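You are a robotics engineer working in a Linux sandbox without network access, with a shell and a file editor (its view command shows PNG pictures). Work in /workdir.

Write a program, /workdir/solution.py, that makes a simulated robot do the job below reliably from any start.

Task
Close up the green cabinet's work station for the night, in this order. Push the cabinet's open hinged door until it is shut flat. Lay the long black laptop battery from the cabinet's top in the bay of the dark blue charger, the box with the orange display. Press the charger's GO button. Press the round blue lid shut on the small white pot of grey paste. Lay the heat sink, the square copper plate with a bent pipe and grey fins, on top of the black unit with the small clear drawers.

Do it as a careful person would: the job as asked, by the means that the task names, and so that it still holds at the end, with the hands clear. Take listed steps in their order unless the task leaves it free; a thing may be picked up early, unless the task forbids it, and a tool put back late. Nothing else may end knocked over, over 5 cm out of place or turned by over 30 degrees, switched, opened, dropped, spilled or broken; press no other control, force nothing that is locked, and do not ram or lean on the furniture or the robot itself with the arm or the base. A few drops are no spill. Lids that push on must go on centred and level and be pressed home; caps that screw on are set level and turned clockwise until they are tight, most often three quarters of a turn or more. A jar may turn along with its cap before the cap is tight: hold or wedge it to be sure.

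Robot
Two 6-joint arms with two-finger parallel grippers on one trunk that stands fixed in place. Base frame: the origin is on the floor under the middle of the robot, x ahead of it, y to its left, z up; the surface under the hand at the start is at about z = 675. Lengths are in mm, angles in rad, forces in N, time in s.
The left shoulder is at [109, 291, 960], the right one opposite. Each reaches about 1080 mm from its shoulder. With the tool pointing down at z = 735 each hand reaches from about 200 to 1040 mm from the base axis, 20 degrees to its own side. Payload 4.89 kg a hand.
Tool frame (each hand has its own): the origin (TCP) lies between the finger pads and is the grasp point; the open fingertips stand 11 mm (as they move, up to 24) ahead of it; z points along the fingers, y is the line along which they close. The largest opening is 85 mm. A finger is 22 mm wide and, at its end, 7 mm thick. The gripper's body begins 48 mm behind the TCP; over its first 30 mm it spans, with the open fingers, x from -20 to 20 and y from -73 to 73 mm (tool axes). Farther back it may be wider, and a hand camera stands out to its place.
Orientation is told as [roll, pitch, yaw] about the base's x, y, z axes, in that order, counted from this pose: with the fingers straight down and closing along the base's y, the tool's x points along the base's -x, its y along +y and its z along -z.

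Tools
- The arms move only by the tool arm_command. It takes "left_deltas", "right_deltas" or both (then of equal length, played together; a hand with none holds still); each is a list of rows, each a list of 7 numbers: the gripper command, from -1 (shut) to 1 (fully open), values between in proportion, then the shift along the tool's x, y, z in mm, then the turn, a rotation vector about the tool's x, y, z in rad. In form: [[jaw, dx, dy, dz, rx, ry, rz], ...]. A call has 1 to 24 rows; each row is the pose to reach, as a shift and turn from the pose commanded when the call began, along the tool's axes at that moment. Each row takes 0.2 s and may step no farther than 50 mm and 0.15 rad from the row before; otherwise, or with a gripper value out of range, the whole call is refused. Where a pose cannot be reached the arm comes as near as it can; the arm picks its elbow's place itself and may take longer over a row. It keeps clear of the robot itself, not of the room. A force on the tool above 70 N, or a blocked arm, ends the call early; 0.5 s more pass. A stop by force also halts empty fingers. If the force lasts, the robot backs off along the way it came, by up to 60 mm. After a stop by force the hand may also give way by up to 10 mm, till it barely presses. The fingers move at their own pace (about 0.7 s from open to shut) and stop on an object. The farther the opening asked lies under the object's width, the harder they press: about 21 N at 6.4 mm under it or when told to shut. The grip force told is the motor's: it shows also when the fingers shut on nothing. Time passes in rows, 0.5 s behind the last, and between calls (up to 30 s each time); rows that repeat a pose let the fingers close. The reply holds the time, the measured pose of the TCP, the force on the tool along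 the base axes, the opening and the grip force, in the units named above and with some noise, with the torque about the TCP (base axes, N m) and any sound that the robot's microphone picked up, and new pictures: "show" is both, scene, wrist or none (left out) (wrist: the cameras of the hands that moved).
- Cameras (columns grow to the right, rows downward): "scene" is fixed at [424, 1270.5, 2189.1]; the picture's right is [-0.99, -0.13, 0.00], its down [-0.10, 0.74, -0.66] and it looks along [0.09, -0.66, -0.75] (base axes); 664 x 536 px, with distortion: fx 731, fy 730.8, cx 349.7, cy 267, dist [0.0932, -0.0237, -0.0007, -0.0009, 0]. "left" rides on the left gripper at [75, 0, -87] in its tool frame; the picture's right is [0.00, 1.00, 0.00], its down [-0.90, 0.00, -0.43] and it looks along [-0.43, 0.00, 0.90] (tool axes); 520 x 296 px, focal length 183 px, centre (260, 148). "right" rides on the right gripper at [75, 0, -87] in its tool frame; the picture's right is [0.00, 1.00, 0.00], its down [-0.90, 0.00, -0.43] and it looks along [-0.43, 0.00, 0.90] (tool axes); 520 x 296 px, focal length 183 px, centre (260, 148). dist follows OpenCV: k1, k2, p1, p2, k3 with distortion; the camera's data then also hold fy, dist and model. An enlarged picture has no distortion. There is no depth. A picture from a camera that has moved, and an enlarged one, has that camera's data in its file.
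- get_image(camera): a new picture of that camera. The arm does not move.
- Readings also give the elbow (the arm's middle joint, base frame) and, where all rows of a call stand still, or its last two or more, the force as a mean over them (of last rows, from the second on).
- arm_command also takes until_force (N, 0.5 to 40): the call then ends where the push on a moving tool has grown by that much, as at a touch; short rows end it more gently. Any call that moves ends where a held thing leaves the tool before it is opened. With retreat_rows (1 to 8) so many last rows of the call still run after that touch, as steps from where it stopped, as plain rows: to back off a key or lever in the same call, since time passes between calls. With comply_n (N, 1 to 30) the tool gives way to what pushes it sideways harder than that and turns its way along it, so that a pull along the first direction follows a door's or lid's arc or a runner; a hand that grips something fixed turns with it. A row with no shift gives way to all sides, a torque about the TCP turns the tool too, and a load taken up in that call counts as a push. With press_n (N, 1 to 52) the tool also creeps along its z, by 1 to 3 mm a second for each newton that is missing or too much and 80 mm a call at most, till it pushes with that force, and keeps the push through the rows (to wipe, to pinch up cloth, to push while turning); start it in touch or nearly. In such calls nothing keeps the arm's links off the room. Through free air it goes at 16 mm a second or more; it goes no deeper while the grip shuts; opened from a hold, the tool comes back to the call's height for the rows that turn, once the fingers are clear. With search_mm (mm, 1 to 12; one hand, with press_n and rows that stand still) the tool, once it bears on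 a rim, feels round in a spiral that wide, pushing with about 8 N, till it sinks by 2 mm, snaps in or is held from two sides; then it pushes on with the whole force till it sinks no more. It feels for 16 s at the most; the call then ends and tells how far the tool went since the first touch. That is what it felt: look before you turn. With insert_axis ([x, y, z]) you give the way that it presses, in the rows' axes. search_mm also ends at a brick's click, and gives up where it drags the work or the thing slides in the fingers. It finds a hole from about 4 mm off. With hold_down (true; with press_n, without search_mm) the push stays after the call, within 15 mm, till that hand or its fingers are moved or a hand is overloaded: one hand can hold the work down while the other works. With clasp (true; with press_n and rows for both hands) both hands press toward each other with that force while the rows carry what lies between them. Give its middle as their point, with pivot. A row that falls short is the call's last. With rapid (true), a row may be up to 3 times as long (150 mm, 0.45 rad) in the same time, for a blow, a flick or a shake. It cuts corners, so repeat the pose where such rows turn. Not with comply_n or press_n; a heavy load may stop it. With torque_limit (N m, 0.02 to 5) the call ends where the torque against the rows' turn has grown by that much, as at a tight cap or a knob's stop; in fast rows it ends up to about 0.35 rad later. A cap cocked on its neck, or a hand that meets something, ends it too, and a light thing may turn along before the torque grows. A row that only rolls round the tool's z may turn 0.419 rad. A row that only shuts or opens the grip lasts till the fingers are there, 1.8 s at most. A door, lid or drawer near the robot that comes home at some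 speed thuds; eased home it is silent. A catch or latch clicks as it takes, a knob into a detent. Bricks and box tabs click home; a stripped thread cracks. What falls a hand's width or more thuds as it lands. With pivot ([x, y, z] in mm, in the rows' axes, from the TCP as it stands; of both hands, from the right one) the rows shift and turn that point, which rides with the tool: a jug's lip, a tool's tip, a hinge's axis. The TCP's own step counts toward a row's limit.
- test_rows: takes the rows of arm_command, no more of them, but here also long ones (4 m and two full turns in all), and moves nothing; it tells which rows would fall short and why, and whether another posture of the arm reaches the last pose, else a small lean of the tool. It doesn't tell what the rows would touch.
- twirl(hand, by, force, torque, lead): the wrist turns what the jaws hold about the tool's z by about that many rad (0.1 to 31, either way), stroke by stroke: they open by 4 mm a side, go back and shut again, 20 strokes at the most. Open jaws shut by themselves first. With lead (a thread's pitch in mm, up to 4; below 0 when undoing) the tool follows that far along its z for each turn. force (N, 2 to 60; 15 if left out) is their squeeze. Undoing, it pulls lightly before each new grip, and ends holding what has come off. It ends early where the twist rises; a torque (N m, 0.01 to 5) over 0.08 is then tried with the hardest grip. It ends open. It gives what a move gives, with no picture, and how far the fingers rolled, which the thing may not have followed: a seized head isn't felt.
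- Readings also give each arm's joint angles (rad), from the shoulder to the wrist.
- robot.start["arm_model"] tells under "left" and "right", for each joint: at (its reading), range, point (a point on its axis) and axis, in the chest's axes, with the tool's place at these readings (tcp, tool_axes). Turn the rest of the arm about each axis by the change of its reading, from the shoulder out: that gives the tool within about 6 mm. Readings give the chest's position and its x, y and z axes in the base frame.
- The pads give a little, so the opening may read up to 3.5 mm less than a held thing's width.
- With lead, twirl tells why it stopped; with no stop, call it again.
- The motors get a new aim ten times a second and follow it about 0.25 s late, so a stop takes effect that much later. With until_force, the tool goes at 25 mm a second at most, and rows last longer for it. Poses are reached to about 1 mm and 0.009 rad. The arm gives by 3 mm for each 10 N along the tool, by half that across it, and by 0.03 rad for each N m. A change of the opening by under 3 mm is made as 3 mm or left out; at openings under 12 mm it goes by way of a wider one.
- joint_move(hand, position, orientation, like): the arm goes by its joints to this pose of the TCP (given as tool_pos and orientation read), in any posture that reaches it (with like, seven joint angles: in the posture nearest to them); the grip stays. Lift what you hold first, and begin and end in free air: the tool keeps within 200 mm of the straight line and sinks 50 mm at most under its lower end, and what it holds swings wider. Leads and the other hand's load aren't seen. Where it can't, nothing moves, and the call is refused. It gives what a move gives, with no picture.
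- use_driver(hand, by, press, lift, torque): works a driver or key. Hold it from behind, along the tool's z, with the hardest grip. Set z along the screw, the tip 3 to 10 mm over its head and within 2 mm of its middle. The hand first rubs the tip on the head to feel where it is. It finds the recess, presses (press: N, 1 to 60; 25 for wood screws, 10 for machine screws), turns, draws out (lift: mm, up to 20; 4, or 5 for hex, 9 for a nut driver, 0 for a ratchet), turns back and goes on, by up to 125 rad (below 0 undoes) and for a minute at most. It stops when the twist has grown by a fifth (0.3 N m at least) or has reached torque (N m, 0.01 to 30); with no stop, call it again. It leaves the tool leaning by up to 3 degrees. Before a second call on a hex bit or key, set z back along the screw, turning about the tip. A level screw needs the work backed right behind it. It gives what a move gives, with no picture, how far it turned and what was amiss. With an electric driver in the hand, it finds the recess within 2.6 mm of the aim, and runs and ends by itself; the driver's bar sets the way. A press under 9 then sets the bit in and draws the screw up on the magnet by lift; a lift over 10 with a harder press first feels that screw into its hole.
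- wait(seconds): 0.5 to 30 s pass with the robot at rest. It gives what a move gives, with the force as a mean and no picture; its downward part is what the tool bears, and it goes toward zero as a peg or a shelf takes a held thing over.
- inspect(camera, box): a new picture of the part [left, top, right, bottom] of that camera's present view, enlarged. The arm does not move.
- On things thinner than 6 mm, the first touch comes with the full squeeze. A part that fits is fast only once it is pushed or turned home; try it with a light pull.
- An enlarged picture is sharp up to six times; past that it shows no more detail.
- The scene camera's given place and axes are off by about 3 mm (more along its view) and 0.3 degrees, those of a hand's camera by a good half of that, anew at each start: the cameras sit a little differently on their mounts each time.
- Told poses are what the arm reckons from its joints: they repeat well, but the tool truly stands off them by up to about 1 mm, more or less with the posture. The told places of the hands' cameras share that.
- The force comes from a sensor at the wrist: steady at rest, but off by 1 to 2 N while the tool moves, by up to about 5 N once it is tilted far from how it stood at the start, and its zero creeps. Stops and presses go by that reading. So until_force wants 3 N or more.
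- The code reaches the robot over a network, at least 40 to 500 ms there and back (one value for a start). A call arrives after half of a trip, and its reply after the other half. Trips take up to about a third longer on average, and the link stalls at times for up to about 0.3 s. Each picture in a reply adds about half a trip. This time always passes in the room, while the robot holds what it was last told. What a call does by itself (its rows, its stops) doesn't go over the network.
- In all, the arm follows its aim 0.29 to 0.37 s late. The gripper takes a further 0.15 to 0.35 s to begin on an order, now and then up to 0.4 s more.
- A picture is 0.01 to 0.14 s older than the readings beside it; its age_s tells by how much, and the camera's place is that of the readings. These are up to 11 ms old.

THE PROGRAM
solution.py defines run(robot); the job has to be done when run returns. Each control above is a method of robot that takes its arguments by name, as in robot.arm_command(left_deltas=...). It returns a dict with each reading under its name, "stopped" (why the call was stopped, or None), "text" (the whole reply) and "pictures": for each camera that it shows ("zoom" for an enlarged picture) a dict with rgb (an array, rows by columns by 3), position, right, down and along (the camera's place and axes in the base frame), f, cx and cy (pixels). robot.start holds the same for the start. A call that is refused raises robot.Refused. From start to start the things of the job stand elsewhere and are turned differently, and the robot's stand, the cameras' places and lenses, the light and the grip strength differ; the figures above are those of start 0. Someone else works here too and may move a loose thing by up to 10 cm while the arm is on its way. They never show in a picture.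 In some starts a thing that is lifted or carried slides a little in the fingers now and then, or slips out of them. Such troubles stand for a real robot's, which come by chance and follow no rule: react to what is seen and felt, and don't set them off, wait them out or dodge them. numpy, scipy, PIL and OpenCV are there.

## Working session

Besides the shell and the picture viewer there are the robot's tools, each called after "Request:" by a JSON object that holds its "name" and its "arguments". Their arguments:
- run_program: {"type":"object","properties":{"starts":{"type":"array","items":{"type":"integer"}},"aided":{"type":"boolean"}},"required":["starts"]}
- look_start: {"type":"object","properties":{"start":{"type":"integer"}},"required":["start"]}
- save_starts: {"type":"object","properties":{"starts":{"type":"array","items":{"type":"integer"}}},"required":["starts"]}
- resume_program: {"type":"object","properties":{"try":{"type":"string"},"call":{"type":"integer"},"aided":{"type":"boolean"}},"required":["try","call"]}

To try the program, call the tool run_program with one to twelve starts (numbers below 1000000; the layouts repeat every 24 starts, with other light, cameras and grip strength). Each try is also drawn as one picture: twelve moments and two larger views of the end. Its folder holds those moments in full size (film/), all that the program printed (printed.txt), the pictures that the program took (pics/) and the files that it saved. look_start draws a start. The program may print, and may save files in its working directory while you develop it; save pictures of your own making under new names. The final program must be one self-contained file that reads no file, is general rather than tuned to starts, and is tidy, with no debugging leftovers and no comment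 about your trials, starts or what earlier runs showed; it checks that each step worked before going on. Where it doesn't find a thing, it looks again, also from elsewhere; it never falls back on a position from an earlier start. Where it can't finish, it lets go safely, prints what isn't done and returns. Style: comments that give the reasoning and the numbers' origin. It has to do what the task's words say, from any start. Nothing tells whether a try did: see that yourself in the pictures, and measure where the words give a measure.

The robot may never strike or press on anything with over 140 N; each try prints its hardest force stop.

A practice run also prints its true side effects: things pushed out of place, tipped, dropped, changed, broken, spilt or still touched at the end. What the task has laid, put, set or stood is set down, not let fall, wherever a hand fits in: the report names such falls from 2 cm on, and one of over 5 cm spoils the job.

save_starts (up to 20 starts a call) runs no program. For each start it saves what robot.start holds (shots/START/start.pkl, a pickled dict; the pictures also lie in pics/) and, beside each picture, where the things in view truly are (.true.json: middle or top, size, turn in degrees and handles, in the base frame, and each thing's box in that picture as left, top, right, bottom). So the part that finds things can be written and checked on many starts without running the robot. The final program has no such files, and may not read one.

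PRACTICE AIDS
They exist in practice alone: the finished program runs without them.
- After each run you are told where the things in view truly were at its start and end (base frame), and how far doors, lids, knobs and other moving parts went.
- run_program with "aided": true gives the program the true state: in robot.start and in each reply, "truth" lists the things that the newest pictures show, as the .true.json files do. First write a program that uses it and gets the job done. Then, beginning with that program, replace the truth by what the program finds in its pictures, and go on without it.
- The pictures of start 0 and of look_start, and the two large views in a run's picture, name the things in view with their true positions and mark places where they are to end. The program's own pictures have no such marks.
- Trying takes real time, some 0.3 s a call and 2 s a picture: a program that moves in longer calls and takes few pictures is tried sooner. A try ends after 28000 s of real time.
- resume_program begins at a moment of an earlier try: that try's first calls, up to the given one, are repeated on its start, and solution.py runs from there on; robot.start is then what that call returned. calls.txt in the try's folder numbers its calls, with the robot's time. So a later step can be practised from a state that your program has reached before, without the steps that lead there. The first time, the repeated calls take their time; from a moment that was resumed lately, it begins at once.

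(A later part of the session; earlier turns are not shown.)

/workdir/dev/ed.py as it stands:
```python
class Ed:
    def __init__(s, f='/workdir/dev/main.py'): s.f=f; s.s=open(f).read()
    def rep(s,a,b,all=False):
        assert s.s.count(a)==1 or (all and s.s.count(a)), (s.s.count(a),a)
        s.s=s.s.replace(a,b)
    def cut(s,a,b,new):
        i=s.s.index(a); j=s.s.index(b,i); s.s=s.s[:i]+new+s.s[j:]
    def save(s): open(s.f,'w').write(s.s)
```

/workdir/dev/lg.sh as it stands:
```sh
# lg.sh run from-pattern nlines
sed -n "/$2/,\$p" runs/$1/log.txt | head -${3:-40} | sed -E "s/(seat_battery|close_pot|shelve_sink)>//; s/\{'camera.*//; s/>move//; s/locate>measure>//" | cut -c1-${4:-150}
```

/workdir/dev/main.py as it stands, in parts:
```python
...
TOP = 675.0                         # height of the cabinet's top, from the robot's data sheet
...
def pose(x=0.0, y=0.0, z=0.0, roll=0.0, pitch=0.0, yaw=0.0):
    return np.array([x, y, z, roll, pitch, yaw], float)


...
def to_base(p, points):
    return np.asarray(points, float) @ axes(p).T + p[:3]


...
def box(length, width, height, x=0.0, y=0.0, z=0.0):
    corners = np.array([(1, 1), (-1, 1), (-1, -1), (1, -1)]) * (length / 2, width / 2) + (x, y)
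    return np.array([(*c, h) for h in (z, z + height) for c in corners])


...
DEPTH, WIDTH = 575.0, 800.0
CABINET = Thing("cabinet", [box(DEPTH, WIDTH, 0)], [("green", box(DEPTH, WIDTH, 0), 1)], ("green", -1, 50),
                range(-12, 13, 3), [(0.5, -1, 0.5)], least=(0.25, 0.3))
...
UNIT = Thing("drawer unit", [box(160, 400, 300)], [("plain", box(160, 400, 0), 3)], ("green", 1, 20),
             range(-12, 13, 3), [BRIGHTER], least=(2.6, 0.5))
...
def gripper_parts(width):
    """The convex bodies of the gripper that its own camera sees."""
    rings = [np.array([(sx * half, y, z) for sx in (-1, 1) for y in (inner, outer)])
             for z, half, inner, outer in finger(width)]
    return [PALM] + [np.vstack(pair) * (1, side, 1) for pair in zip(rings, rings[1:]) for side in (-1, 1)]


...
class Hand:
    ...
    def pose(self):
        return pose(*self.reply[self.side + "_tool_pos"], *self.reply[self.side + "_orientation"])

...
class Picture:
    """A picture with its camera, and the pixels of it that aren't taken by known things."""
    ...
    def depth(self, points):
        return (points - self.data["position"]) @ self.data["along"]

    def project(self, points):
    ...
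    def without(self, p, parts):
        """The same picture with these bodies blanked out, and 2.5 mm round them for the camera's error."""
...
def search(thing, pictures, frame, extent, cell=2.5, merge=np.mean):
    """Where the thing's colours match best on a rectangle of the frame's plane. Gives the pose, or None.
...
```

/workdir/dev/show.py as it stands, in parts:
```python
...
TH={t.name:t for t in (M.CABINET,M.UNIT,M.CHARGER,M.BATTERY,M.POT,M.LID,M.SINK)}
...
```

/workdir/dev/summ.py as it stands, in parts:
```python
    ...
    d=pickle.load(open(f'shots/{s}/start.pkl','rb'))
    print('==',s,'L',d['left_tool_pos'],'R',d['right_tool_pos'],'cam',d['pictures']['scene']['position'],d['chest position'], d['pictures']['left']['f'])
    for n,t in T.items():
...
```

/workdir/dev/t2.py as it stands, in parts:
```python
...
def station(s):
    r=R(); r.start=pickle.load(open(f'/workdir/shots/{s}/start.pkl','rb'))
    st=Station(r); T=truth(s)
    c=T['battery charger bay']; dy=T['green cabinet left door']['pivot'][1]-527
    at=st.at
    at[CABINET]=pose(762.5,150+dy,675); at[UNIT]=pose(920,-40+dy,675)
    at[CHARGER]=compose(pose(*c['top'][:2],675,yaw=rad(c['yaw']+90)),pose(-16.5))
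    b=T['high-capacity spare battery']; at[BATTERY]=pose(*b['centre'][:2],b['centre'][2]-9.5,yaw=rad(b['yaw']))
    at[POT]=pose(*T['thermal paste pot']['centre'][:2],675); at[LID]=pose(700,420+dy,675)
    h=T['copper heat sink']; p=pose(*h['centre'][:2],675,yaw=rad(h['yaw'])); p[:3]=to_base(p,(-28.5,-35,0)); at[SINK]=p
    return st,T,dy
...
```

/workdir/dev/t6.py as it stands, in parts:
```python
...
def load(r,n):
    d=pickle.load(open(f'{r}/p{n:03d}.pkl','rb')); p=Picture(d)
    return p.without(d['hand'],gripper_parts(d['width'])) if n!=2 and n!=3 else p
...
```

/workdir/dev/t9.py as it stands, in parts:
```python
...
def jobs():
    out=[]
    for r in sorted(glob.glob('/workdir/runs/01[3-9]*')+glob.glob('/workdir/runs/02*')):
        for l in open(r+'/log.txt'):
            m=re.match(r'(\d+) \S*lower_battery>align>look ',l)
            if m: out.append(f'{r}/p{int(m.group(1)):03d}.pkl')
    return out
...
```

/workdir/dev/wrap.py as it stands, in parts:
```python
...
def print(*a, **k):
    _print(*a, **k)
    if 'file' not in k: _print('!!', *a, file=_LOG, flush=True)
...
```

Request:
{"name": "run_program", "arguments": {"starts": [65,67,70,71,73,74,76], "aided": true}}

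```text
start 65: the program ran to its end; ended at 323 s after 192 calls; force stops 0; side effects: spare battery was dropped, not set down; high-capacity spare battery was let fall 5 cm into its place; picture: runs/022_start65/film.png
truly, at the start (base frame, mm): green cabinet left door middle [436.0, 343.0, 341.0], turned to 15.0 degrees (shut 0.0, open 100.0); high-capacity spare battery middle [788.0, 107.0, 687.0], turned 101.0 degrees; battery charger bay top [655.0, 150.0, 693.0], turned -90.0 degrees; charge button middle [606.0, 70.0, 707.0], slid to -0.0 (shut 0.0, open 2.0); thermal paste pot middle [737.0, 321.0, 685.0], turned -140.0 degrees; copper heat sink middle [909.0, 362.0, 680.0], turned -146.0 degrees; small parts cabinet top top [920.0, -40.0, 975.0], turned -90.0 degrees
truly, at the end (base frame, mm): green cabinet left door middle [485.0, 338.0, 341.0], turned to -0.0 degrees (shut 0.0, open 100.0); high-capacity spare battery middle [659.0, 147.0, 703.0], turned -89.0 degrees; battery charger bay top [657.0, 145.0, 693.0], turned -90.0 degrees; charge button middle [608.0, 65.0, 707.0], slid to -0.0 (shut 0.0, open 2.0); thermal paste pot middle [738.0, 319.0, 685.0], turned -140.0 degrees; copper heat sink middle [926.0, 14.0, 980.0], turned -135.0 degrees; small parts cabinet top top [920.0, -40.0, 975.0], turned -90.0 degrees; paste pot lid middle [738.0, 319.0, 693.0], turned -96.0 degrees; top left small parts cabinet drawer middle [915.0, 105.0, 923.0], slid to 0.0 (shut 0.0, open 125.0); plastic paste spreader middle [583.0, 364.0, 678.0], turned -10.0 degrees; second left small parts cabinet drawer middle [915.0, 105.0, 850.0], slid to 0.0 (shut 0.0, open 125.0); battery charger middle [640.0, 145.0, 690.0], turned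 -90.0 degrees; wireless card middle [881.0, 105.0, 761.0], turned -90.0 degrees; top second small parts cabinet drawer middle [915.0, 8.0, 923.0], slid to 0.0 (shut 0.0, open 125.0); battery charger plug middle [1044.0, 250.0, 860.0], turned -90.0 degrees; third left small parts cabinet drawer middle [915.0, 105.0, 777.0], slid to 0.0 (shut 0.0, open 125.0)
truly, parts that move: green cabinet left door turns from 0 (shut) to 100 (open) degrees: 15 at the start, -0 to 15 on the way, -0 at the end; charge button slides from 0 (shut) to 2 (open) mm: -0 at the start, -0 to 1.5 on the way, -0 at the end; top left small parts cabinet drawer slides from 0 (shut) to 125 (open) mm: 0 at the start, 0 to 0 on the way, 0 at the end; second left small parts cabinet drawer slides from 0 (shut) to 125 (open) mm: 0 at the start, 0 to 0 on the way, 0 at the end; top second small parts cabinet drawer slides from 0 (shut) to 125 (open) mm: 0 at the start, 0 to 0 on the way, 0 at the end; green cabinet right door turns from 0 (shut) to 100 (open) degrees: 0 at the start, 0 to 0 on the way, 0 at the end; third left small parts cabinet drawer slides from 0 (shut) to 125 (open) mm: 0 at the start, 0 to 0 on the way, 0 at the end; second second small parts cabinet drawer slides from 0 (shut) to 125 (open) mm: 0 at the start, 0 to 0 on the way, 0 at the end
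lay the battery in the charger: TEST drop of the battery at 0.53
press the lid on the pot: TEST drop of the lid at 0.97
press the lid on the pot: the lid lies askew in the fingers
lay the heat sink on the unit: TEST drop of the heat sink at 0.51
All done.

start 67: the program ran to its end; ended at 466 s after 236 calls; force stops 0; side effects: none; picture: runs/022_start67/film.png
truly, at the start (base frame, mm): green cabinet left door middle [436.0, 293.0, 341.0], turned to 15.0 degrees (shut 0.0, open 100.0); high-capacity spare battery middle [797.0, 83.0, 684.0], turned -114.0 degrees; battery charger bay top [654.0, 100.0, 693.0], turned -90.0 degrees; charge button middle [606.0, 20.0, 707.0], slid to -0.0 (shut 0.0, open 2.0); thermal paste pot middle [508.0, 221.0, 685.0], turned -44.0 degrees; copper heat sink middle [823.0, 326.0, 680.0], turned -19.0 degrees; small parts cabinet top top [920.0, -90.0, 975.0], turned -90.0 degrees
truly, at the end (base frame, mm): green cabinet left door middle [485.0, 288.0, 341.0], turned to -0.0 degrees (shut 0.0, open 100.0); high-capacity spare battery middle [654.0, 99.0, 703.0], turned -90.0 degrees; battery charger bay top [655.0, 97.0, 693.0], turned -90.0 degrees; charge button middle [606.0, 17.0, 707.0], slid to -0.0 (shut 0.0, open 2.0); thermal paste pot middle [509.0, 221.0, 685.0], turned -44.0 degrees; copper heat sink middle [920.0, 0.0, 980.0], turned -60.0 degrees; small parts cabinet top top [920.0, -90.0, 975.0], turned -90.0 degrees; top left small parts cabinet drawer middle [915.0, 55.0, 923.0], slid to 0.0 (shut 0.0, open 125.0); plastic paste spreader middle [583.0, 314.0, 678.0], turned -10.0 degrees; paste pot lid middle [509.0, 221.0, 693.0], turned -151.0 degrees; second left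 small parts cabinet drawer middle [915.0, 55.0, 850.0], slid to 0.0 (shut 0.0, open 125.0); battery charger middle [638.0, 97.0, 690.0], turned -90.0 degrees; top second small parts cabinet drawer middle [915.0, -42.0, 923.0], slid to 0.0 (shut 0.0, open 125.0); battery charger plug middle [1044.0, 200.0, 860.0], turned -90.0 degrees
truly, parts that move: green cabinet left door turns from 0 (shut) to 100 (open) degrees: 15 at the start, -0 to 15 on the way, -0 at the end; charge button slides from 0 (shut) to 2 (open) mm: -0 at the start, -0 to 1.5 on the way, -0 at the end; top left small parts cabinet drawer slides from 0 (shut) to 125 (open) mm: 0 at the start, 0 to 0 on the way, 0 at the end; second left small parts cabinet drawer slides from 0 (shut) to 125 (open) mm: 0 at the start, 0 to 0 on the way, 0 at the end; top second small parts cabinet drawer slides from 0 (shut) to 125 (open) mm: 0 at the start, 0 to 0 on the way, 0 at the end; green cabinet right door turns from 0 (shut) to 100 (open) degrees: 0 at the start, 0 to 0 on the way, 0 at the end; third left small parts cabinet drawer slides from 0 (shut) to 125 (open) mm: 0 at the start, 0 to 0 on the way, 0 at the end; second second small parts cabinet drawer slides from 0 (shut) to 125 (open) mm: 0 at the start, 0 to 0 on the way, 0 at the end
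lay the battery in the charger: TEST drop of the battery at 0.73
press the lid on the pot: TEST drop of the lid at 0.85
press the lid on the pot: the lid isn't where it was
lay the heat sink on the unit: the fingers didn't close on the heat sink
lay the heat sink on the unit: the heat sink isn't where it was
lay the heat sink on the unit: the heat sink isn't where it was
lay the heat sink on the unit: the heat sink isn't where it was
lay the heat sink on the unit: the heat sink isn't where it was
lay the heat sink on the unit: TEST drop of the heat sink at 0.45
All done.

start 70: the program ran to its end; ended at 338 s after 161 calls; force stops 0; side effects: none; picture: runs/022_start70/film.png
truly, at the start (base frame, mm): green cabinet left door middle [436.0, 293.0, 341.0], turned to 15.0 degrees (shut 0.0, open 100.0); high-capacity spare battery middle [802.0, 60.0, 686.0], turned 97.0 degrees; battery charger bay top [655.0, 100.0, 693.0], turned -90.0 degrees; charge button middle [606.0, 20.0, 707.0], slid to -0.0 (shut 0.0, open 2.0); thermal paste pot middle [593.0, 260.0, 685.0], turned 180.0 degrees; copper heat sink middle [809.0, 299.0, 680.0], turned -76.0 degrees; small parts cabinet top top [920.0, -90.0, 975.0], turned -90.0 degrees; top third small parts cabinet drawer middle [915.0, -138.0, 923.0], slid to 0.0 (shut 0.0, open 125.0)
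truly, at the end (base frame, mm): green cabinet left door middle [485.0, 288.0, 341.0], turned to -0.0 degrees (shut 0.0, open 100.0); high-capacity spare battery middle [658.0, 99.0, 703.0], turned -90.0 degrees; battery charger bay top [656.0, 98.0, 693.0], turned -90.0 degrees; charge button middle [606.0, 18.0, 708.0], slid to -0.0 (shut 0.0, open 2.0); thermal paste pot middle [594.0, 258.0, 685.0], turned 180.0 degrees; copper heat sink middle [922.0, -5.0, 980.0], turned -133.0 degrees; paste pot lid middle [594.0, 258.0, 693.0], turned -25.0 degrees; top left small parts cabinet drawer middle [915.0, 56.0, 923.0], slid to 0.0 (shut 0.0, open 125.0); plastic paste spreader middle [582.0, 315.0, 678.0], turned -10.0 degrees; second left small parts cabinet drawer middle [915.0, 56.0, 850.0], slid to 0.0 (shut 0.0, open 125.0); battery charger middle [639.0, 98.0, 690.0], turned -90.0 degrees; top second small parts cabinet drawer middle [915.0, -41.0, 923.0], slid to 0.0 (shut 0.0, open 125.0); wireless card middle [880.0, 56.0, 761.0], turned -90.0 degrees; battery charger plug middle [1044.0, 200.0, 860.0], turned -90.0 degrees; third left small parts cabinet drawer middle [915.0, 56.0, 777.0], slid to 0.0 (shut 0.0, open 125.0)
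truly, parts that move: green cabinet left door turns from 0 (shut) to 100 (open) degrees: 15 at the start, -0 to 15 on the way, -0 at the end; charge button slides from 0 (shut) to 2 (open) mm: -0 at the start, -0 to 1.5 on the way, -0 at the end; top third small parts cabinet drawer slides from 0 (shut) to 125 (open) mm: 0 at the start, 0 to 0 on the way, 0 at the end; top left small parts cabinet drawer slides from 0 (shut) to 125 (open) mm: 0 at the start, 0 to 0 on the way, 0 at the end; second left small parts cabinet drawer slides from 0 (shut) to 125 (open) mm: 0 at the start, 0 to 0 on the way, 0 at the end; top second small parts cabinet drawer slides from 0 (shut) to 125 (open) mm: 0 at the start, 0 to 0 on the way, 0 at the end; green cabinet right door turns from 0 (shut) to 100 (open) degrees: 0 at the start, 0 to 0 on the way, 0 at the end; third left small parts cabinet drawer slides from 0 (shut) to 125 (open) mm: 0 at the start, 0 to 0 on the way, 0 at the end
lay the battery in the charger: TEST drop of the battery at 0.35
press the lid on the pot: TEST drop of the lid at 0.89
lay the heat sink on the unit: TEST drop of the heat sink at 0.48
All done.

start 71: the program ran to its end; ended at 307 s after 182 calls; force stops 0; side effects: none; picture: runs/022_start71/film.png
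truly, at the start (base frame, mm): green cabinet left door middle [436.0, 243.0, 341.0], turned to 15.0 degrees (shut 0.0, open 100.0); high-capacity spare battery middle [797.0, 33.0, 684.0], turned -114.0 degrees; battery charger bay top [654.0, 50.0, 693.0], turned -90.0 degrees; charge button middle [606.0, -30.0, 707.0], slid to -0.0 (shut 0.0, open 2.0); thermal paste pot middle [532.0, 151.0, 685.0], turned 39.0 degrees; copper heat sink middle [888.0, 267.0, 680.0], turned -118.0 degrees; small parts cabinet top top [920.0, -140.0, 975.0], turned -90.0 degrees
truly, at the end (base frame, mm): green cabinet left door middle [485.0, 238.0, 341.0], turned to -0.0 degrees (shut 0.0, open 100.0); high-capacity spare battery middle [656.0, 47.0, 703.0], turned -90.0 degrees; battery charger bay top [654.0, 46.0, 693.0], turned -90.0 degrees; charge button middle [605.0, -34.0, 707.0], slid to -0.0 (shut 0.0, open 2.0); thermal paste pot middle [527.0, 145.0, 685.0], turned 38.0 degrees; copper heat sink middle [930.0, -88.0, 980.0], turned -134.0 degrees; top left small parts cabinet drawer middle [915.0, 5.0, 923.0], slid to 0.0 (shut 0.0, open 125.0); plastic paste spreader middle [583.0, 264.0, 678.0], turned -10.0 degrees; paste pot lid middle [527.0, 145.0, 693.0], turned -28.0 degrees; second left small parts cabinet drawer middle [915.0, 5.0, 850.0], slid to 0.0 (shut 0.0, open 125.0); battery charger middle [637.0, 46.0, 690.0], turned -90.0 degrees; top second small parts cabinet drawer middle [915.0, -92.0, 923.0], slid to 0.0 (shut 0.0, open 125.0); wireless card middle [881.0, 5.0, 761.0], turned -90.0 degrees; battery charger plug middle [1044.0, 150.0, 860.0], turned -90.0 degrees
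truly, parts that move: green cabinet left door turns from 0 (shut) to 100 (open) degrees: 15 at the start, -0 to 15 on the way, -0 at the end; charge button slides from 0 (shut) to 2 (open) mm: -0 at the start, -0 to 1.3 on the way, -0 at the end; top left small parts cabinet drawer slides from 0 (shut) to 125 (open) mm: 0 at the start, 0 to 0 on the way, 0 at the end; second left small parts cabinet drawer slides from 0 (shut) to 125 (open) mm: 0 at the start, 0 to 0 on the way, 0 at the end; green cabinet right door turns from 0 (shut) to 100 (open) degrees: 0 at the start, 0 to 0 on the way, 0 at the end; top second small parts cabinet drawer slides from 0 (shut) to 125 (open) mm: 0 at the start, 0 to 0 on the way, 0 at the end; third left small parts cabinet drawer slides from 0 (shut) to 125 (open) mm: 0 at the start, 0 to 0 on the way, 0 at the end; second second small parts cabinet drawer slides from 0 (shut) to 125 (open) mm: 0 at the start, 0 to 0 on the way, 0 at the end
lay the battery in the charger: TEST drop of the battery at 0.31
press the lid on the pot: TEST drop of the lid at 1.00
press the lid on the pot: the fingers didn't close on the lid
press the lid on the pot: the fingers didn't close on the lid
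lay the heat sink on the unit: TEST drop of the heat sink at 0.90
All done.

start 73: the program ran to its end; ended at 265 s after 149 calls; force stops 0; side effects: spare battery was dropped, not set down; high-capacity spare battery was let fall 5 cm into its place; picture: runs/022_start73/film.png
truly, at the start (base frame, mm): green cabinet left door middle [436.0, 243.0, 341.0], turned to 15.0 degrees (shut 0.0, open 100.0); high-capacity spare battery middle [811.0, -3.0, 686.0], turned 91.0 degrees; battery charger bay top [655.0, 50.0, 693.0], turned -90.0 degrees; charge button middle [606.0, -30.0, 707.0], slid to -0.0 (shut 0.0, open 2.0); thermal paste pot middle [731.0, 222.0, 685.0], turned -101.0 degrees; copper heat sink middle [950.0, 260.0, 680.0], turned 21.0 degrees; small parts cabinet top top [920.0, -140.0, 975.0], turned -90.0 degrees
truly, at the end (base frame, mm): green cabinet left door middle [485.0, 238.0, 341.0], turned to -0.0 degrees (shut 0.0, open 100.0); high-capacity spare battery middle [657.0, 48.0, 703.0], turned -90.0 degrees; battery charger bay top [655.0, 47.0, 693.0], turned -90.0 degrees; charge button middle [606.0, -33.0, 707.0], slid to -0.0 (shut 0.0, open 2.0); thermal paste pot middle [731.0, 222.0, 685.0], turned -101.0 degrees; copper heat sink middle [912.0, -86.0, 980.0], turned 60.0 degrees; paste pot lid middle [731.0, 222.0, 693.0], turned -90.0 degrees; top left small parts cabinet drawer middle [915.0, 6.0, 923.0], slid to 0.0 (shut 0.0, open 125.0); plastic paste spreader middle [582.0, 265.0, 678.0], turned -10.0 degrees; second left small parts cabinet drawer middle [915.0, 6.0, 850.0], slid to 0.0 (shut 0.0, open 125.0); battery charger middle [638.0, 47.0, 690.0], turned -90.0 degrees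; wireless card middle [880.0, 6.0, 761.0], turned -90.0 degrees; top second small parts cabinet drawer middle [915.0, -91.0, 923.0], slid to 0.0 (shut 0.0, open 125.0); battery charger plug middle [1044.0, 150.0, 860.0], turned -90.0 degrees; third left small parts cabinet drawer middle [915.0, 6.0, 777.0], slid to 0.0 (shut 0.0, open 125.0)
truly, parts that move: green cabinet left door turns from 0 (shut) to 100 (open) degrees: 15 at the start, -0 to 15 on the way, -0 at the end; charge button slides from 0 (shut) to 2 (open) mm: -0 at the start, -0 to 1.5 on the way, -0 at the end; top left small parts cabinet drawer slides from 0 (shut) to 125 (open) mm: 0 at the start, 0 to 0 on the way, 0 at the end; second left small parts cabinet drawer slides from 0 (shut) to 125 (open) mm: 0 at the start, 0 to 0 on the way, 0 at the end; green cabinet right door turns from 0 (shut) to 100 (open) degrees: 0 at the start, 0 to 0 on the way, 0 at the end; top second small parts cabinet drawer slides from 0 (shut) to 125 (open) mm: 0 at the start, 0 to 0 on the way, 0 at the end; third left small parts cabinet drawer slides from 0 (shut) to 125 (open) mm: 0 at the start, 0 to 0 on the way, 0 at the end; second second small parts cabinet drawer slides from 0 (shut) to 125 (open) mm: 0 at the start, 0 to 0 on the way, 0 at the end
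lay the battery in the charger: TEST drop of the battery at 0.56
press the lid on the pot: TEST drop of the lid at 0.98
lay the heat sink on the unit: TEST drop of the heat sink at 0.89
All done.

start 74: the program ran to its end; ended at 461 s after 205 calls; force stops 0; side effects: none; picture: runs/022_start74/film.png
truly, at the start (base frame, mm): green cabinet left door middle [436.0, 393.0, 341.0], turned to 15.0 degrees (shut 0.0, open 100.0); high-capacity spare battery middle [797.0, 183.0, 684.0], turned -114.0 degrees; battery charger bay top [654.0, 200.0, 693.0], turned -90.0 degrees; charge button middle [606.0, 120.0, 707.0], slid to -0.0 (shut 0.0, open 2.0); thermal paste pot middle [521.0, 322.0, 685.0], turned -140.0 degrees; copper heat sink middle [834.0, 413.0, 680.0], turned -168.0 degrees; small parts cabinet top top [920.0, 10.0, 975.0], turned -90.0 degrees
truly, at the end (base frame, mm): green cabinet left door middle [485.0, 388.0, 341.0], turned to -0.0 degrees (shut 0.0, open 100.0); high-capacity spare battery middle [653.0, 205.0, 703.0], turned -89.0 degrees; battery charger bay top [655.0, 205.0, 693.0], turned -89.0 degrees; charge button middle [607.0, 124.0, 707.0], slid to -0.0 (shut 0.0, open 2.0); thermal paste pot middle [522.0, 322.0, 685.0], turned -139.0 degrees; copper heat sink middle [928.0, 61.0, 980.0], turned -135.0 degrees; small parts cabinet top top [920.0, 10.0, 975.0], turned -90.0 degrees; top left small parts cabinet drawer middle [915.0, 155.0, 923.0], slid to 0.0 (shut 0.0, open 125.0); plastic paste spreader middle [583.0, 414.0, 678.0], turned -10.0 degrees; paste pot lid middle [522.0, 322.0, 693.0], turned -38.0 degrees; second left small parts cabinet drawer middle [915.0, 155.0, 850.0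], slid to 0.0 (shut 0.0, open 125.0); battery charger middle [638.0, 205.0, 690.0], turned -89.0 degrees; wireless card middle [881.0, 155.0, 761.0], turned -90.0 degrees; top second small parts cabinet drawer middle [915.0, 58.0, 923.0], slid to 0.0 (shut 0.0, open 125.0); battery charger plug middle [1044.0, 300.0, 860.0], turned -90.0 degrees; third left small parts cabinet drawer middle [915.0, 155.0, 777.0], slid to 0.0 (shut 0.0, open 125.0)
truly, parts that move: green cabinet left door turns from 0 (shut) to 100 (open) degrees: 15 at the start, -0 to 15 on the way, -0 at the end; charge button slides from 0 (shut) to 2 (open) mm: -0 at the start, -0 to 1.5 on the way, -0 at the end; top left small parts cabinet drawer slides from 0 (shut) to 125 (open) mm: 0 at the start, 0 to 0 on the way, 0 at the end; second left small parts cabinet drawer slides from 0 (shut) to 125 (open) mm: 0 at the start, 0 to 0 on the way, 0 at the end; green cabinet right door turns from 0 (shut) to 100 (open) degrees: 0 at the start, 0 to 0 on the way, 0 at the end; top second small parts cabinet drawer slides from 0 (shut) to 125 (open) mm: 0 at the start, 0 to 0 on the way, 0 at the end; third left small parts cabinet drawer slides from 0 (shut) to 125 (open) mm: 0 at the start, 0 to 0 on the way, 0 at the end; second second small parts cabinet drawer slides from 0 (shut) to 125 (open) mm: 0 at the start, 0 to 0 on the way, 0 at the end
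lay the battery in the charger: TEST drop of the battery at 0.42
lay the battery in the charger: the battery isn't where it was
press the lid on the pot: TEST drop of the lid at 0.67
lay the heat sink on the unit: TEST drop of the heat sink at 0.32
All done.

start 76: the program ran to its end; ended at 341 s after 206 calls; force stops 0; side effects: none; picture: runs/022_start76/film.png
truly, at the start (base frame, mm): green cabinet left door middle [436.0, 243.0, 341.0], turned to 15.0 degrees (shut 0.0, open 100.0); high-capacity spare battery middle [797.0, 33.0, 684.0], turned -114.0 degrees; battery charger bay top [654.0, 50.0, 693.0], turned -90.0 degrees; charge button middle [606.0, -30.0, 707.0], slid to -0.0 (shut 0.0, open 2.0); thermal paste pot middle [719.0, 228.0, 685.0], turned -47.0 degrees; copper heat sink middle [962.0, 266.0, 680.0], turned -59.0 degrees; small parts cabinet top top [920.0, -140.0, 975.0], turned -90.0 degrees
truly, at the end (base frame, mm): green cabinet left door middle [485.0, 238.0, 341.0], turned to -0.0 degrees (shut 0.0, open 100.0); high-capacity spare battery middle [655.0, 58.0, 703.0], turned -89.0 degrees; battery charger bay top [655.0, 56.0, 693.0], turned -90.0 degrees; charge button middle [607.0, -24.0, 708.0], slid to -0.0 (shut 0.0, open 2.0); thermal paste pot middle [721.0, 227.0, 685.0], turned -47.0 degrees; copper heat sink middle [931.0, -82.0, 980.0], turned -134.0 degrees; paste pot lid middle [721.0, 227.0, 693.0], turned -84.0 degrees; top left small parts cabinet drawer middle [915.0, 5.0, 923.0], slid to 0.0 (shut 0.0, open 125.0); plastic paste spreader middle [583.0, 264.0, 678.0], turned -10.0 degrees; second left small parts cabinet drawer middle [915.0, 5.0, 850.0], slid to 0.0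 (shut 0.0, open 125.0); battery charger middle [638.0, 56.0, 690.0], turned -90.0 degrees; top second small parts cabinet drawer middle [915.0, -92.0, 923.0], slid to 0.0 (shut 0.0, open 125.0); wireless card middle [881.0, 5.0, 761.0], turned -90.0 degrees; battery charger plug middle [1044.0, 150.0, 860.0], turned -90.0 degrees; third left small parts cabinet drawer middle [915.0, 5.0, 777.0], slid to 0.0 (shut 0.0, open 125.0)
truly, parts that move: green cabinet left door turns from 0 (shut) to 100 (open) degrees: 15 at the start, -0 to 15 on the way, -0 at the end; charge button slides from 0 (shut) to 2 (open) mm: -0 at the start, -0 to 1.5 on the way, -0 at the end; top left small parts cabinet drawer slides from 0 (shut) to 125 (open) mm: 0 at the start, 0 to 0 on the way, 0 at the end; second left small parts cabinet drawer slides from 0 (shut) to 125 (open) mm: 0 at the start, 0 to 0 on the way, 0 at the end; green cabinet right door turns from 0 (shut) to 100 (open) degrees: 0 at the start, 0 to 0 on the way, 0 at the end; top second small parts cabinet drawer slides from 0 (shut) to 125 (open) mm: 0 at the start, 0 to 0 on the way, 0 at the end; third left small parts cabinet drawer slides from 0 (shut) to 125 (open) mm: 0 at the start, 0 to 0 on the way, 0 at the end; second second small parts cabinet drawer slides from 0 (shut) to 125 (open) mm: 0 at the start, 0 to 0 on the way, 0 at the end
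find the cabinet: the cabinet's edges aren't clear
lay the battery in the charger: TEST drop of the battery at 0.78
press the lid on the pot: TEST drop of the lid at 0.95
press the lid on the pot: the lid isn't where it was
lay the heat sink on the unit: TEST drop of the heat sink at 0.77
All done.
```

```bash
cd /workdir && for s in 65 73; do echo "== $s"; grep -n -B5 -A2 "TEST drop of the battery" runs/022_start$s/log.txt | sed -E "s/seat_battery>lower_battery>//" | cut -c1-150; sh dev/lg.sh 022_start$s "TEST drop of the battery" 45 150 | grep -E "fit battery|close_on|lift|carry|feel|leave_in_bay>grip|release" | sed -E "s/lower_battery>//"; done
```

```text
== 65
66-41 71.2 take>lift>move 4 [769.8 158.7 729.9 -0.1 -9.9 -78.5] F [0.7, -0.5, -3.5] w 50.0 41.7 
67-42 take>lift>look get_image {'camera': 'left'}
68-      fit battery [771.1 144.9 705.8 -0.0 -1.6 101.6] err [-0.8 -1.4 -1.8] yaw 102.0 tilt 2
69-43 76.6 _drop>move 21 [670.1 98.7 785.2 -0.1 -10.8 40.1] F [-0.5, 0.9, -3.6] w 50.0 41.4 
70-44 78.4 _drop>grip 3 [670.0 98.7 785.2 -0.1 -10.8 40.2] F [-0.2, 1.1, -0.7] w 60.5 0.0  heard: click
71:!! lay the battery in the charger: TEST drop of the battery at 0.53
72-45 79.5 recover>move 2 [662.6 93.8 834.7 -0.2 -10.8 40.2] F [-0.1, 0.7, 0.0] w 60.5 0.1 
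73-46 81.9 seat_battery>survey>overview>travel>move 8 [649.9 329.9 1056.3 -0.3 -0.1 0.0] F [0.4, 1.0, 0.1] w 60.5 0.1 
      fit battery [693.1 105.4 702.4 15.0 12.5 48.1] err [ 0.2 -3.8 -3.7] yaw -133.0 tilt 20
      fit battery [691.3 108.9 700.9 -14.5 -11.9 -133.2] err [-1.7 -0.4 -5.1] yaw -133.0 tilt 20
53 94.4 take>close_on 3 [700.1 100.1 758.2 12.7 12.0 46.7] F [1.0, -1.2, 1.3] w 66.5 0.0 
54 96.8 take>close_on>feel 8 [691.4 100.0 729.7 12.7 12.0 46.7] F [0.6, -0.4, 1.4] w 66.5 0.1 
55 98.5 take>close_on>grip 3 [691.5 100.1 729.7 12.9 12.3 46.7] F [1.2, -0.4, 1.3] w 50.0 41.4 
56 100.4 take>lift 4 [691.7 100.6 757.2 12.8 12.4 46.7] F [0.1, -0.4, -2.2] w 50.0 41.3 
57 103.2 _drop>carry>travel 10 [658.0 75.0 744.3 0.0 0.3 90.4] F [-0.2, 0.5, -2.6] w 50.0 41.4 
      fit battery [656.6 87.7 721.2 0.1 -2.4 -89.8] err [-0.4  0.1 -0.3] yaw -90.0 tilt 2
60 106.9 feel 6 [657.2 139.8 727.9 0.0 -10.1 90.4] F [-0.2, 0.4, -2.3] w 50.0 40.9 TOUCH
62 109.4 slide>feel 6 [657.1 131.7 728.4 0.1 -10.1 90.4] F [-0.4, 1.0, -2.6] w 50.0 40.9 TOUCH
63 110.6 feel 4 [657.5 131.8 727.9 0.1 -8.7 90.2] F [-0.1, -0.8, -2.0] w 50.0 41.0 TOUCH
64 112.2 leave_in_bay>grip 3 [657.4 131.8 728.0 0.1 -8.8 90.2] F [-0.2, 0.2, -0.2] w 58.5 0.2 
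== 73
66-41 74.5 take>lift>move 4 [787.2 91.1 729.2 0.3 -9.8 -88.7] F [-0.3, -0.2, -2.6] w 50.0 34.6 
67-42 take>lift>look get_image {'camera': 'left'}
68-      fit battery [785.7 77.2 704.9 0.1 -2.2 90.8] err [-2.3 -0.2 -0.6] yaw 91.0 tilt 2
69-43 80.5 _drop>move 23 [653.8 26.5 784.1 0.6 -11.2 9.4] F [0.0, 0.7, -2.4] w 50.0 34.4 
70-44 82.2 _drop>grip 3 [654.0 26.9 784.4 0.6 -11.1 9.5] F [-0.1, 1.0, 0.7] w 60.3 0.1 
71:!! lay the battery in the charger: TEST drop of the battery at 0.56
72-45 83.4 recover>move 2 [643.8 24.9 833.0 0.6 -11.1 9.5] F [0.6, -0.4, 0.0] w 60.3 0.0 
73-46 85.6 seat_battery>survey>overview>travel>move 7 [643.2 229.9 1057.3 -0.1 -0.2 0.0] F [0.3, -0.2, 0.0] w 60.3 0.0 
      fit battery [663.1 26.0 703.3 3.1 0.2 9.5] err [-1.8 -1.5 -2.2] yaw -170.0 tilt 0
      fit battery [663.6 25.5 702.9 0.2 0.5 -170.6] err [-1.5 -1.5 -2.6] yaw -170.0 tilt 0
53 96.8 take>close_on 3 [651.1 24.1 760.2 0.0 0.0 9.4] F [0.4, -0.2, 0.3] w 66.4 0.1 
54 99.3 take>close_on>feel 8 [650.8 24.0 730.4 0.0 0.0 9.4] F [-0.3, -0.1, 0.8] w 66.4 0.0 
55 101.9 take>close_on>grip 3 [650.8 24.2 730.6 -0.1 0.0 9.4] F [-0.7, 0.1, 1.6] w 50.0 34.7 
56 103.8 take>lift 5 [650.3 24.4 758.2 0.0 0.1 9.4] F [-0.4, -0.1, -3.6] w 50.0 34.2 
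57 106.9 _drop>carry>travel 11 [653.0 -24.0 743.9 0.0 0.0 89.5] F [-0.4, -0.1, -2.3] w 50.0 34.8 
      fit battery [652.5 -11.2 719.0 -0.1 -0.4 -90.4] err [-0.5 -1.2  0.5] yaw -90.0 tilt 0
60 110.8 feel 6 [654.1 39.1 731.2 -0.1 -8.2 89.6] F [0.2, 0.4, -1.2] w 50.0 34.8 TOUCH
62 113.4 slide>feel 6 [653.9 30.0 732.3 -0.2 -8.3 89.6] F [-0.1, -0.2, -2.7] w 50.0 34.8 TOUCH
63 114.8 feel 4 [654.4 32.3 727.3 -0.1 -5.1 89.5] F [0.4, 1.0, -1.6] w 50.0 34.6 TOUCH
64 116.6 leave_in_bay>grip 3 [654.3 32.2 727.3 -0.1 -5.1 89.5] F [0.4, 0.0, 0.2] w 58.4 0.0 
```

```bash
cd /workdir && sh dev/lg.sh 022_start67 "shelve_sink" 100 160 | grep -vE "travel|overview" | head -48; echo; head -12 runs/022_start76/log.txt | cut -c1-130
```

```text
      search heat sink [783.2 300.6 674.4 -0.2 0.1 -19.8] err [-1.1 -2.1 -0.3] yaw -19.0 tilt 0
150 look inspect 
      search heat sink [785.1 301.3 675.0 0.0 -0.0 -19.8] err [ 0.8 -1.4  0.5] yaw -19.0 tilt 0
      search heat sink [785.1 302.7 675.0 0.0 -0.0 -19.8] err [0.8 0.  0.5] yaw -19.0 tilt 0
      fit heat sink [785.1 301.1 675.2 0.0 -0.0 -20.0] err [ 0.9 -1.7  0.7] yaw -19.0 tilt 0
152 take>measure>look inspect 
      search heat sink [783.2 303.2 675.0 0.0 -0.0 -20.0] err [-1.   0.3  0.5] yaw -19.0 tilt 0
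      search heat sink [784.4 302.0 675.0 0.0 -0.0 -20.0] err [ 0.2 -0.9  0.5] yaw -19.0 tilt 0
      fit heat sink [784.5 300.7 675.9 0.2 -0.1 -20.3] err [ 0.4 -2.4  1.5] yaw -19.0 tilt 0
153 282.7 take>close_on 3 [870.9 308.2 728.1 0.1 -24.6 69.9] F [0.5, -1.1, 0.7] w 48.4 0.0 
154 285.4 take>close_on>feel 8 [874.7 317.6 706.2 0.2 -24.6 69.9] F [0.4, -1.4, 1.4] w 48.4 0.1 TOUCH
155 287.5 take>close_on>grip 3 [874.3 317.3 708.6 0.0 -24.7 69.9] F [-0.5, -1.6, 6.7] w 0.0 12.4 
156 290.1 take>close_on>grip 3 [874.3 317.1 708.3 0.0 -24.7 69.9] F [0.9, -1.2, 0.1] w 47.5 0.0 
!! lay the heat sink on the unit: the fingers didn't close on the heat sink
157 291.4 recover 2 [866.8 297.5 750.9 0.0 -24.7 69.9] F [0.7, -0.9, -0.5] w 47.5 0.1 
      search heat sink None 
      search heat sink [865.6 328.4 674.1 -0.2 0.1 -24.8] err [-0.9 -1.7 -0.5] yaw -23.0 tilt 0
164 look inspect 
      search heat sink [866.6 331.6 675.0 0.0 -0.0 -24.8] err [0.1 1.5 0.5] yaw -23.0 tilt 0
      search heat sink [865.8 331.2 675.0 0.0 -0.0 -24.8] err [-0.6  1.   0.5] yaw -23.0 tilt 0
      fit heat sink [866.7 329.2 675.4 0.0 -0.1 -23.8] err [-0.1 -0.2  1. ] yaw -23.0 tilt 0
166 take>measure>look inspect 
      search heat sink None 
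      search heat sink None 
      fit heat sink None 
!! lay the heat sink on the unit: the heat sink isn't where it was
167 314.7 recover 2 [937.3 290.5 820.9 0.0 -25.0 66.2] F [0.8, -1.4, -0.1] w 48.4 0.1 
      search heat sink None 
      search heat sink [865.6 330.9 674.1 -0.2 0.1 -24.8] err [-0.9  0.8 -0.5] yaw -23.0 tilt 0
174 look inspect 
      search heat sink [866.7 329.7 675.0 0.0 -0.0 -24.8] err [ 0.2 -0.5  0.5] yaw -23.0 tilt 0
      search heat sink [867.8 328.4 675.0 0.0 -0.0 -24.8] err [ 1.3 -1.8  0.5] yaw -23.0 tilt 0
      fit heat sink [869.4 326.9 675.2 0.0 -0.0 -23.0] err [ 2.3 -2.   0.7] yaw -23.0 tilt 0
176 take>measure>look inspect 
      search heat sink None 
      search heat sink None 
      fit heat sink None 
!! lay the heat sink on the unit: the heat sink isn't where it was
177 335.4 recover 2 [942.9 294.9 817.9 0.1 -35.3 67.1] F [1.2, -1.6, -0.1] w 48.4 0.0 
      search heat sink None 
      search heat sink [865.6 330.9 674.1 -0.2 0.1 -24.8] err [-0.9  0.8 -0.5] yaw -23.0 tilt 0
184 look inspect 
      search heat sink [866.7 329.7 675.0 0.0 -0.0 -24.8] err [ 0.2 -0.5  0.5] yaw -23.0 tilt 0
      search heat sink [866.0 329.2 675.0 0.0 -0.0 -24.8] err [-0.5 -1.   0.5] yaw -23.0 tilt 0
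      fit heat sink [866.8 327.7 675.2 0.0 -0.0 -24.5] err [ 0.2 -2.3  0.7] yaw -23.0 tilt 0
186 take>measure>look inspect 
      search heat sink None 
      search heat sink None 

1 find_furniture get_image {'camera': 'scene'}
2 find_furniture>look get_image {'camera': 'left'}
3 find_furniture>look get_image {'camera': 'right'}
      search cabinet [758.0 212.0 675.0 0.0 -0.0 3.0] 
4 2.1 find_furniture>overview>travel>move 4 [628.2 386.0 1057.2 0.0 0.0 2.9] F [0.1, 0.0, -0.2] w 85.1 0.2 
5 find_furniture>overview>look get_image {'camera': 'left'}
6 3.8 find_furniture>overview>travel>move 4 [608.8 334.8 1106.5 0.2 -30.0 2.9] F [-1.8, 0.0, -0.7] w 85.1 0.0 
7 find_furniture>overview>look get_image {'camera': 'left'}
      search cabinet [774.0 276.0 675.0 0.0 -0.0 0.0] 
      fit cabinet None 
!! find the cabinet: the cabinet's edges aren't clear
8 5.2 recover>move 2 [583.5 333.7 1149.9 0.2 -30.1 2.9] F [-1.6, -0.3, -1.3] w 85.1 0.0 
```

```bash
cd /workdir && for r in runs/01[5689]* runs/02*; do echo -n "$(basename $r | sed s/_start/_/):"; grep -E "(search|fit) cabinet" $r/log.txt | awk '{printf "%s ", ($3=="None"?"None":int($4))}'; echo -n "| "; done | fold -w 230; echo; python3 dev/show.py dev/m.png 3 1 runs/022_start76/p001.pkl! runs/022_start76/p005.pkl runs/022_start76/p007.pkl runs/022_start67/p166.pkl runs/022_start67/p176.pkl runs/022_start67/p186.pkl
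```

```text
015_25:52 50 | 015_28:52 47 | 015_29:100 99 | 015_30:164 149 | 015_32:52 46 | 015_33:52 52 | 015_34:52 None 52 None 52 None 52 None 52 None 52 47 | 015_35:148 147 | 015_36:108 100 148 None 148 None 148 None 148 None 148 None 148 N
one 148 None | 015_37:148 147 | 015_38:164 150 | 015_39:204 None 196 None 196 None 196 None 196 None 196 None 196 None 196 None | 016_28:52 52 48 | 016_32:52 52 46 | 016_34:52 60 47 | 016_36:108 100 100 | 016_38:164 148 150 | 016_
39:204 148 145 | 016_40:252 204 200 | 016_41:156 164 153 | 018_32:52 52 46 | 018_34:52 60 47 | 018_39:204 148 145 | 018_42:84 44 47 | 018_43:100 108 98 | 018_44:100 108 99 | 019_45:108 108 97 | 019_46:116 100 100 | 019_47:60 60 47
 | 019_48:148 156 147 | 019_50:204 204 195 | 019_51:148 156 149 | 019_53:116 108 103 | 019_54:164 156 149 | 019_55:148 148 142 | 019_58:52 52 49 | 019_60:100 148 97 | 019_61:156 156 149 | 020_62:196 148 144 | 020_63:148 156 147 | 
020_64:196 204 192 | 020_65:156 156 147 | 020_66:52 60 49 | 020_67:100 100 100 | 020_68:100 108 100 | 020_69:100 100 98 | 021_62:196 148 144 | 021_65:156 156 147 | 021_67:100 100 100 | 021_68:100 108 100 | 021_69:100 100 98 | 022_
65:156 156 147 | 022_67:100 100 100 | 022_70:100 108 94 | 022_71:100 52 46 | 022_73:60 52 48 | 022_74:244 196 198 | 022_76:212 276 None 68 49 | 
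```

View /workdir/dev/m.png

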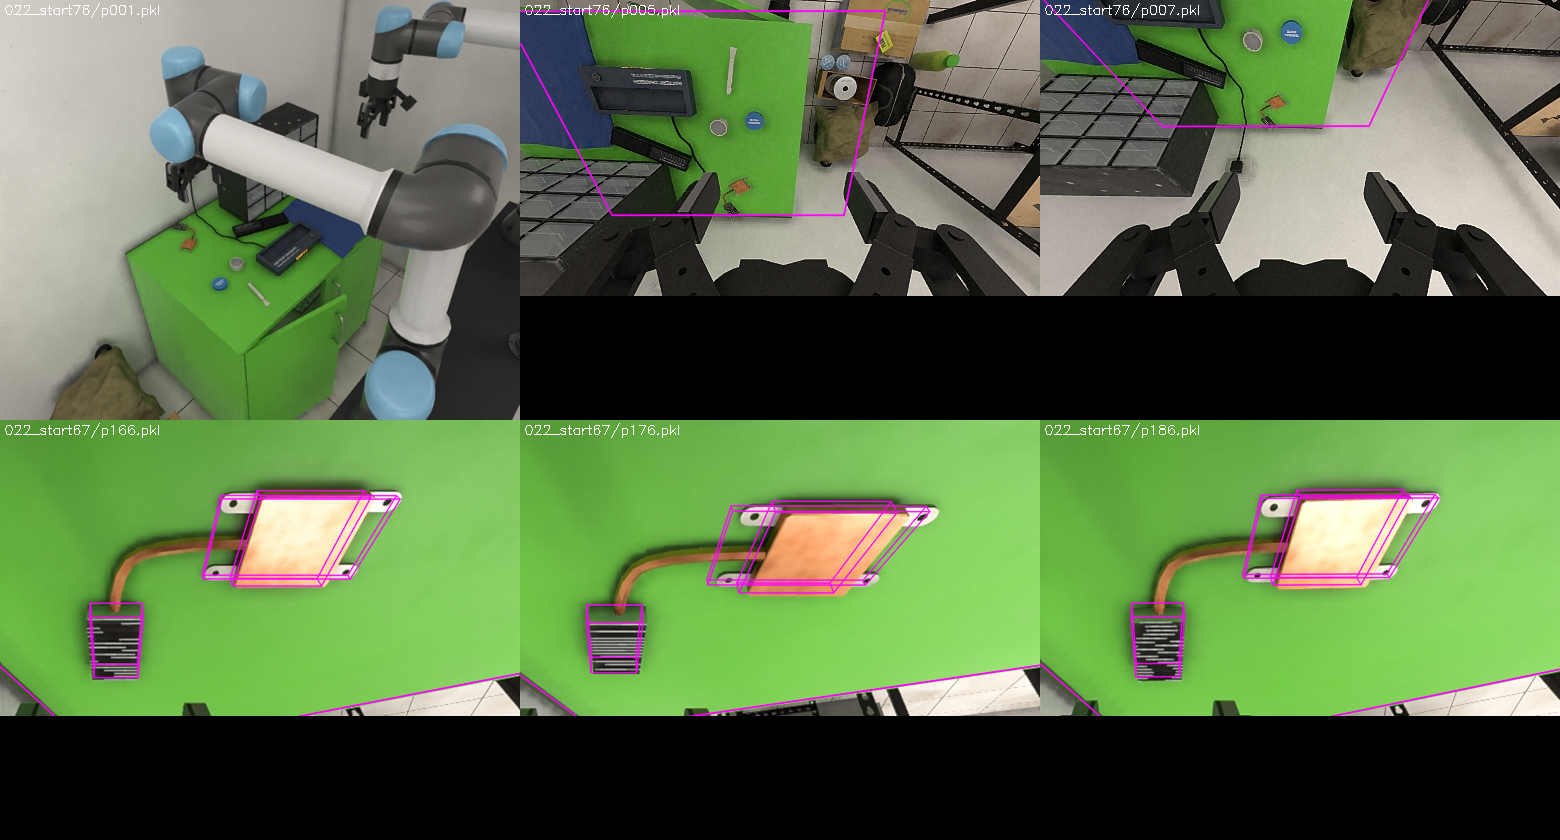

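```bash
cd /workdir && cat > dev/t19.py <<'E'
import sys,pickle,glob; sys.path.insert(0,'/workdir/dev')
from main import *
from show import TH, mont
for f in ['022_start67/p166','022_start67/p176','021_start67/p142','016_start28/p024','018_start43/p025','019_start47/p024']:
    d=pickle.load(open('runs/'+f+'.pkl','rb')); at={TH[k]:v for k,v in d['at'].items()}
    pic=Picture(d); a=pic.without(d['hand'],gripper_parts(d['width'])); b=a.without(at[UNIT],UNIT.parts)
    print(f,'free %.2f %.2f'%(a.free.mean(),b.free.mean()),pic.depth(to_base(at[UNIT],UNIT.corners)).round())
E
python3 dev/t19.py
```

```text
022_start67/p166 free 0.98 0.00 [  48.   -2. -285. -235. -142. -192. -475. -425.]
022_start67/p176 free 0.99 0.00 [  24.  -30. -352. -299. -122. -175. -498. -444.]
021_start67/p142 free 0.98 0.98 [  81.   37. -252. -208. -109. -153. -442. -398.]
016_start28/p024 free 0.91 0.72 [170. 226. 545. 489.  23.  79. 398. 342.]
018_start43/p025 free 0.91 0.73 [171. 227. 546. 489.  23.  80. 398. 342.]
019_start47/p024 free 0.90 0.71 [169. 225. 543. 487.  21.  77. 396. 339.]
```

```bash
cd /workdir && python3 - <<'E'
import sys; sys.path.insert(0,'dev')
from ed import Ed
e=Ed()
e.rep('''            points = to_base(p, part)
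            hull = cv2.convexHull(np.clip(self.project(points), -2e4, 2e4).astype(np.int32))
''','''            # A body is cut off 20 mm before the camera; what lies behind that has no place in the picture.
            corners = list(zip(to_base(p, part), self.depth(to_base(p, part)) - 20))
            points = np.array([a for a, da in corners if da > 0] + [a + (b - a) * da / (da - db) for a, da in corners
                                                                    for b, db in corners if da > 0 >= db])
            if len(points) == 0:
                continue
            hull = cv2.convexHull(np.clip(self.project(points), -2e4, 2e4).astype(np.int32))
''')
e.rep('''(0, 70, 110, 200, 345, 400)''','''(0, 70, 85, 110, 200, 345, 400)''')
e.save()
E
python3 dev/t19.py; cat > dev/t20.py <<'E'
import sys,pickle,glob,re; sys.path.insert(0,'/workdir/dev')
import main as M
from main import *
from multiprocessing import Pool
full=box(DEPTH,WIDTH,0)
V={'old':[("green",full,1)],'bare':[("bare",full,1)],'left':[("green",box(DEPTH,WIDTH/2,0,y=WIDTH/4),0.7),("green",full,0.3)],
   'both':[("bare",box(DEPTH,WIDTH/2,0,y=WIDTH/4),0.4),("bare",full,0.6)]}
def one(r):
    S=pickle.load(open(r+'/start.pkl','rb'))
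    T=[t for t in S.get('truth') or [] if t['name'].startswith('battery charger bay')]
    if not T: return None
    y=round((T[0].get('centre') or T[0].get('top'))[1]/50)*50
    def ld(n,h=None):
        d=pickle.load(open('%s/p%03d.pkl'%(r,n),'rb')); p=Picture(d)
        if n>1: p=p.without(d['hand'] if h is None else h,gripper_parts(85))
        p.colour['bare']=1-p.colour['plain']; return p
    try: sets=[[ld(2),ld(3,pose(*S['right_tool_pos'],*S['right_orientation'])),ld(1)],[ld(5),ld(7)]]
    except FileNotFoundError: return None
    out={}
    for k,v in V.items():
        CABINET.patches=v
        out[k]=[(lambda p:999 if p is None else math.hypot(p[0]-762.5,p[1]-y))(search(CABINET,s,pose(750,0,TOP),(1200,1800),cell=8,merge=np.min)) for s in sets]
    return r,out
runs={re.sub('.*start','',r):r for r in sorted(glob.glob('runs/01[689]*')+glob.glob('runs/02*'))}
R=[r for r in Pool().map(one,list(runs.values())) if r]
print(len(R))
for k in V:
    for i in (0,1): print(k,i,np.sort([o[k][i] for r,o in R])[::-1][:10].round(),'median %.0f'%np.median([o[k][i] for r,o in R]))
E
python3 dev/t20.py
```

```text
022_start67/p166 free 0.98 0.98 [  48.   -2. -285. -235. -142. -192. -475. -425.]
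022_start67/p176 free 0.99 0.99 [  24.  -30. -352. -299. -122. -175. -498. -444.]
021_start67/p142 free 0.98 0.98 [  81.   37. -252. -208. -109. -153. -442. -398.]
016_start28/p024 free 0.91 0.72 [170. 226. 545. 489.  23.  79. 398. 342.]
018_start43/p025 free 0.91 0.73 [171. 227. 546. 489.  23.  80. 398. 342.]
019_start47/p024 free 0.90 0.71 [169. 225. 543. 487.  21.  77. 396. 339.]
36
old 0 [162.  88.  87.  86.  83.  78.  40.  32.  26.  26.] median 13
old 1 [226.  71.  18.  15.  14.  14.  14.  13.  13.  13.] median 9
bare 0 [29. 29. 29. 24. 23. 22. 22. 22. 21. 21.] median 13
bare 1 [15. 14. 13. 13. 12. 12. 12. 12. 12. 11.] median 5
left 0 [29. 29. 21. 21. 21. 21. 21. 16. 15. 14.] median 13
left 1 [13. 13. 13. 12. 12. 12. 12. 12. 11.  9.] median 6
both 0 [29. 29. 29. 22. 22. 21. 21. 21. 21. 16.] median 13
both 1 [15. 13. 13. 12. 12. 12. 12. 11.  9.  9.] median 7
```

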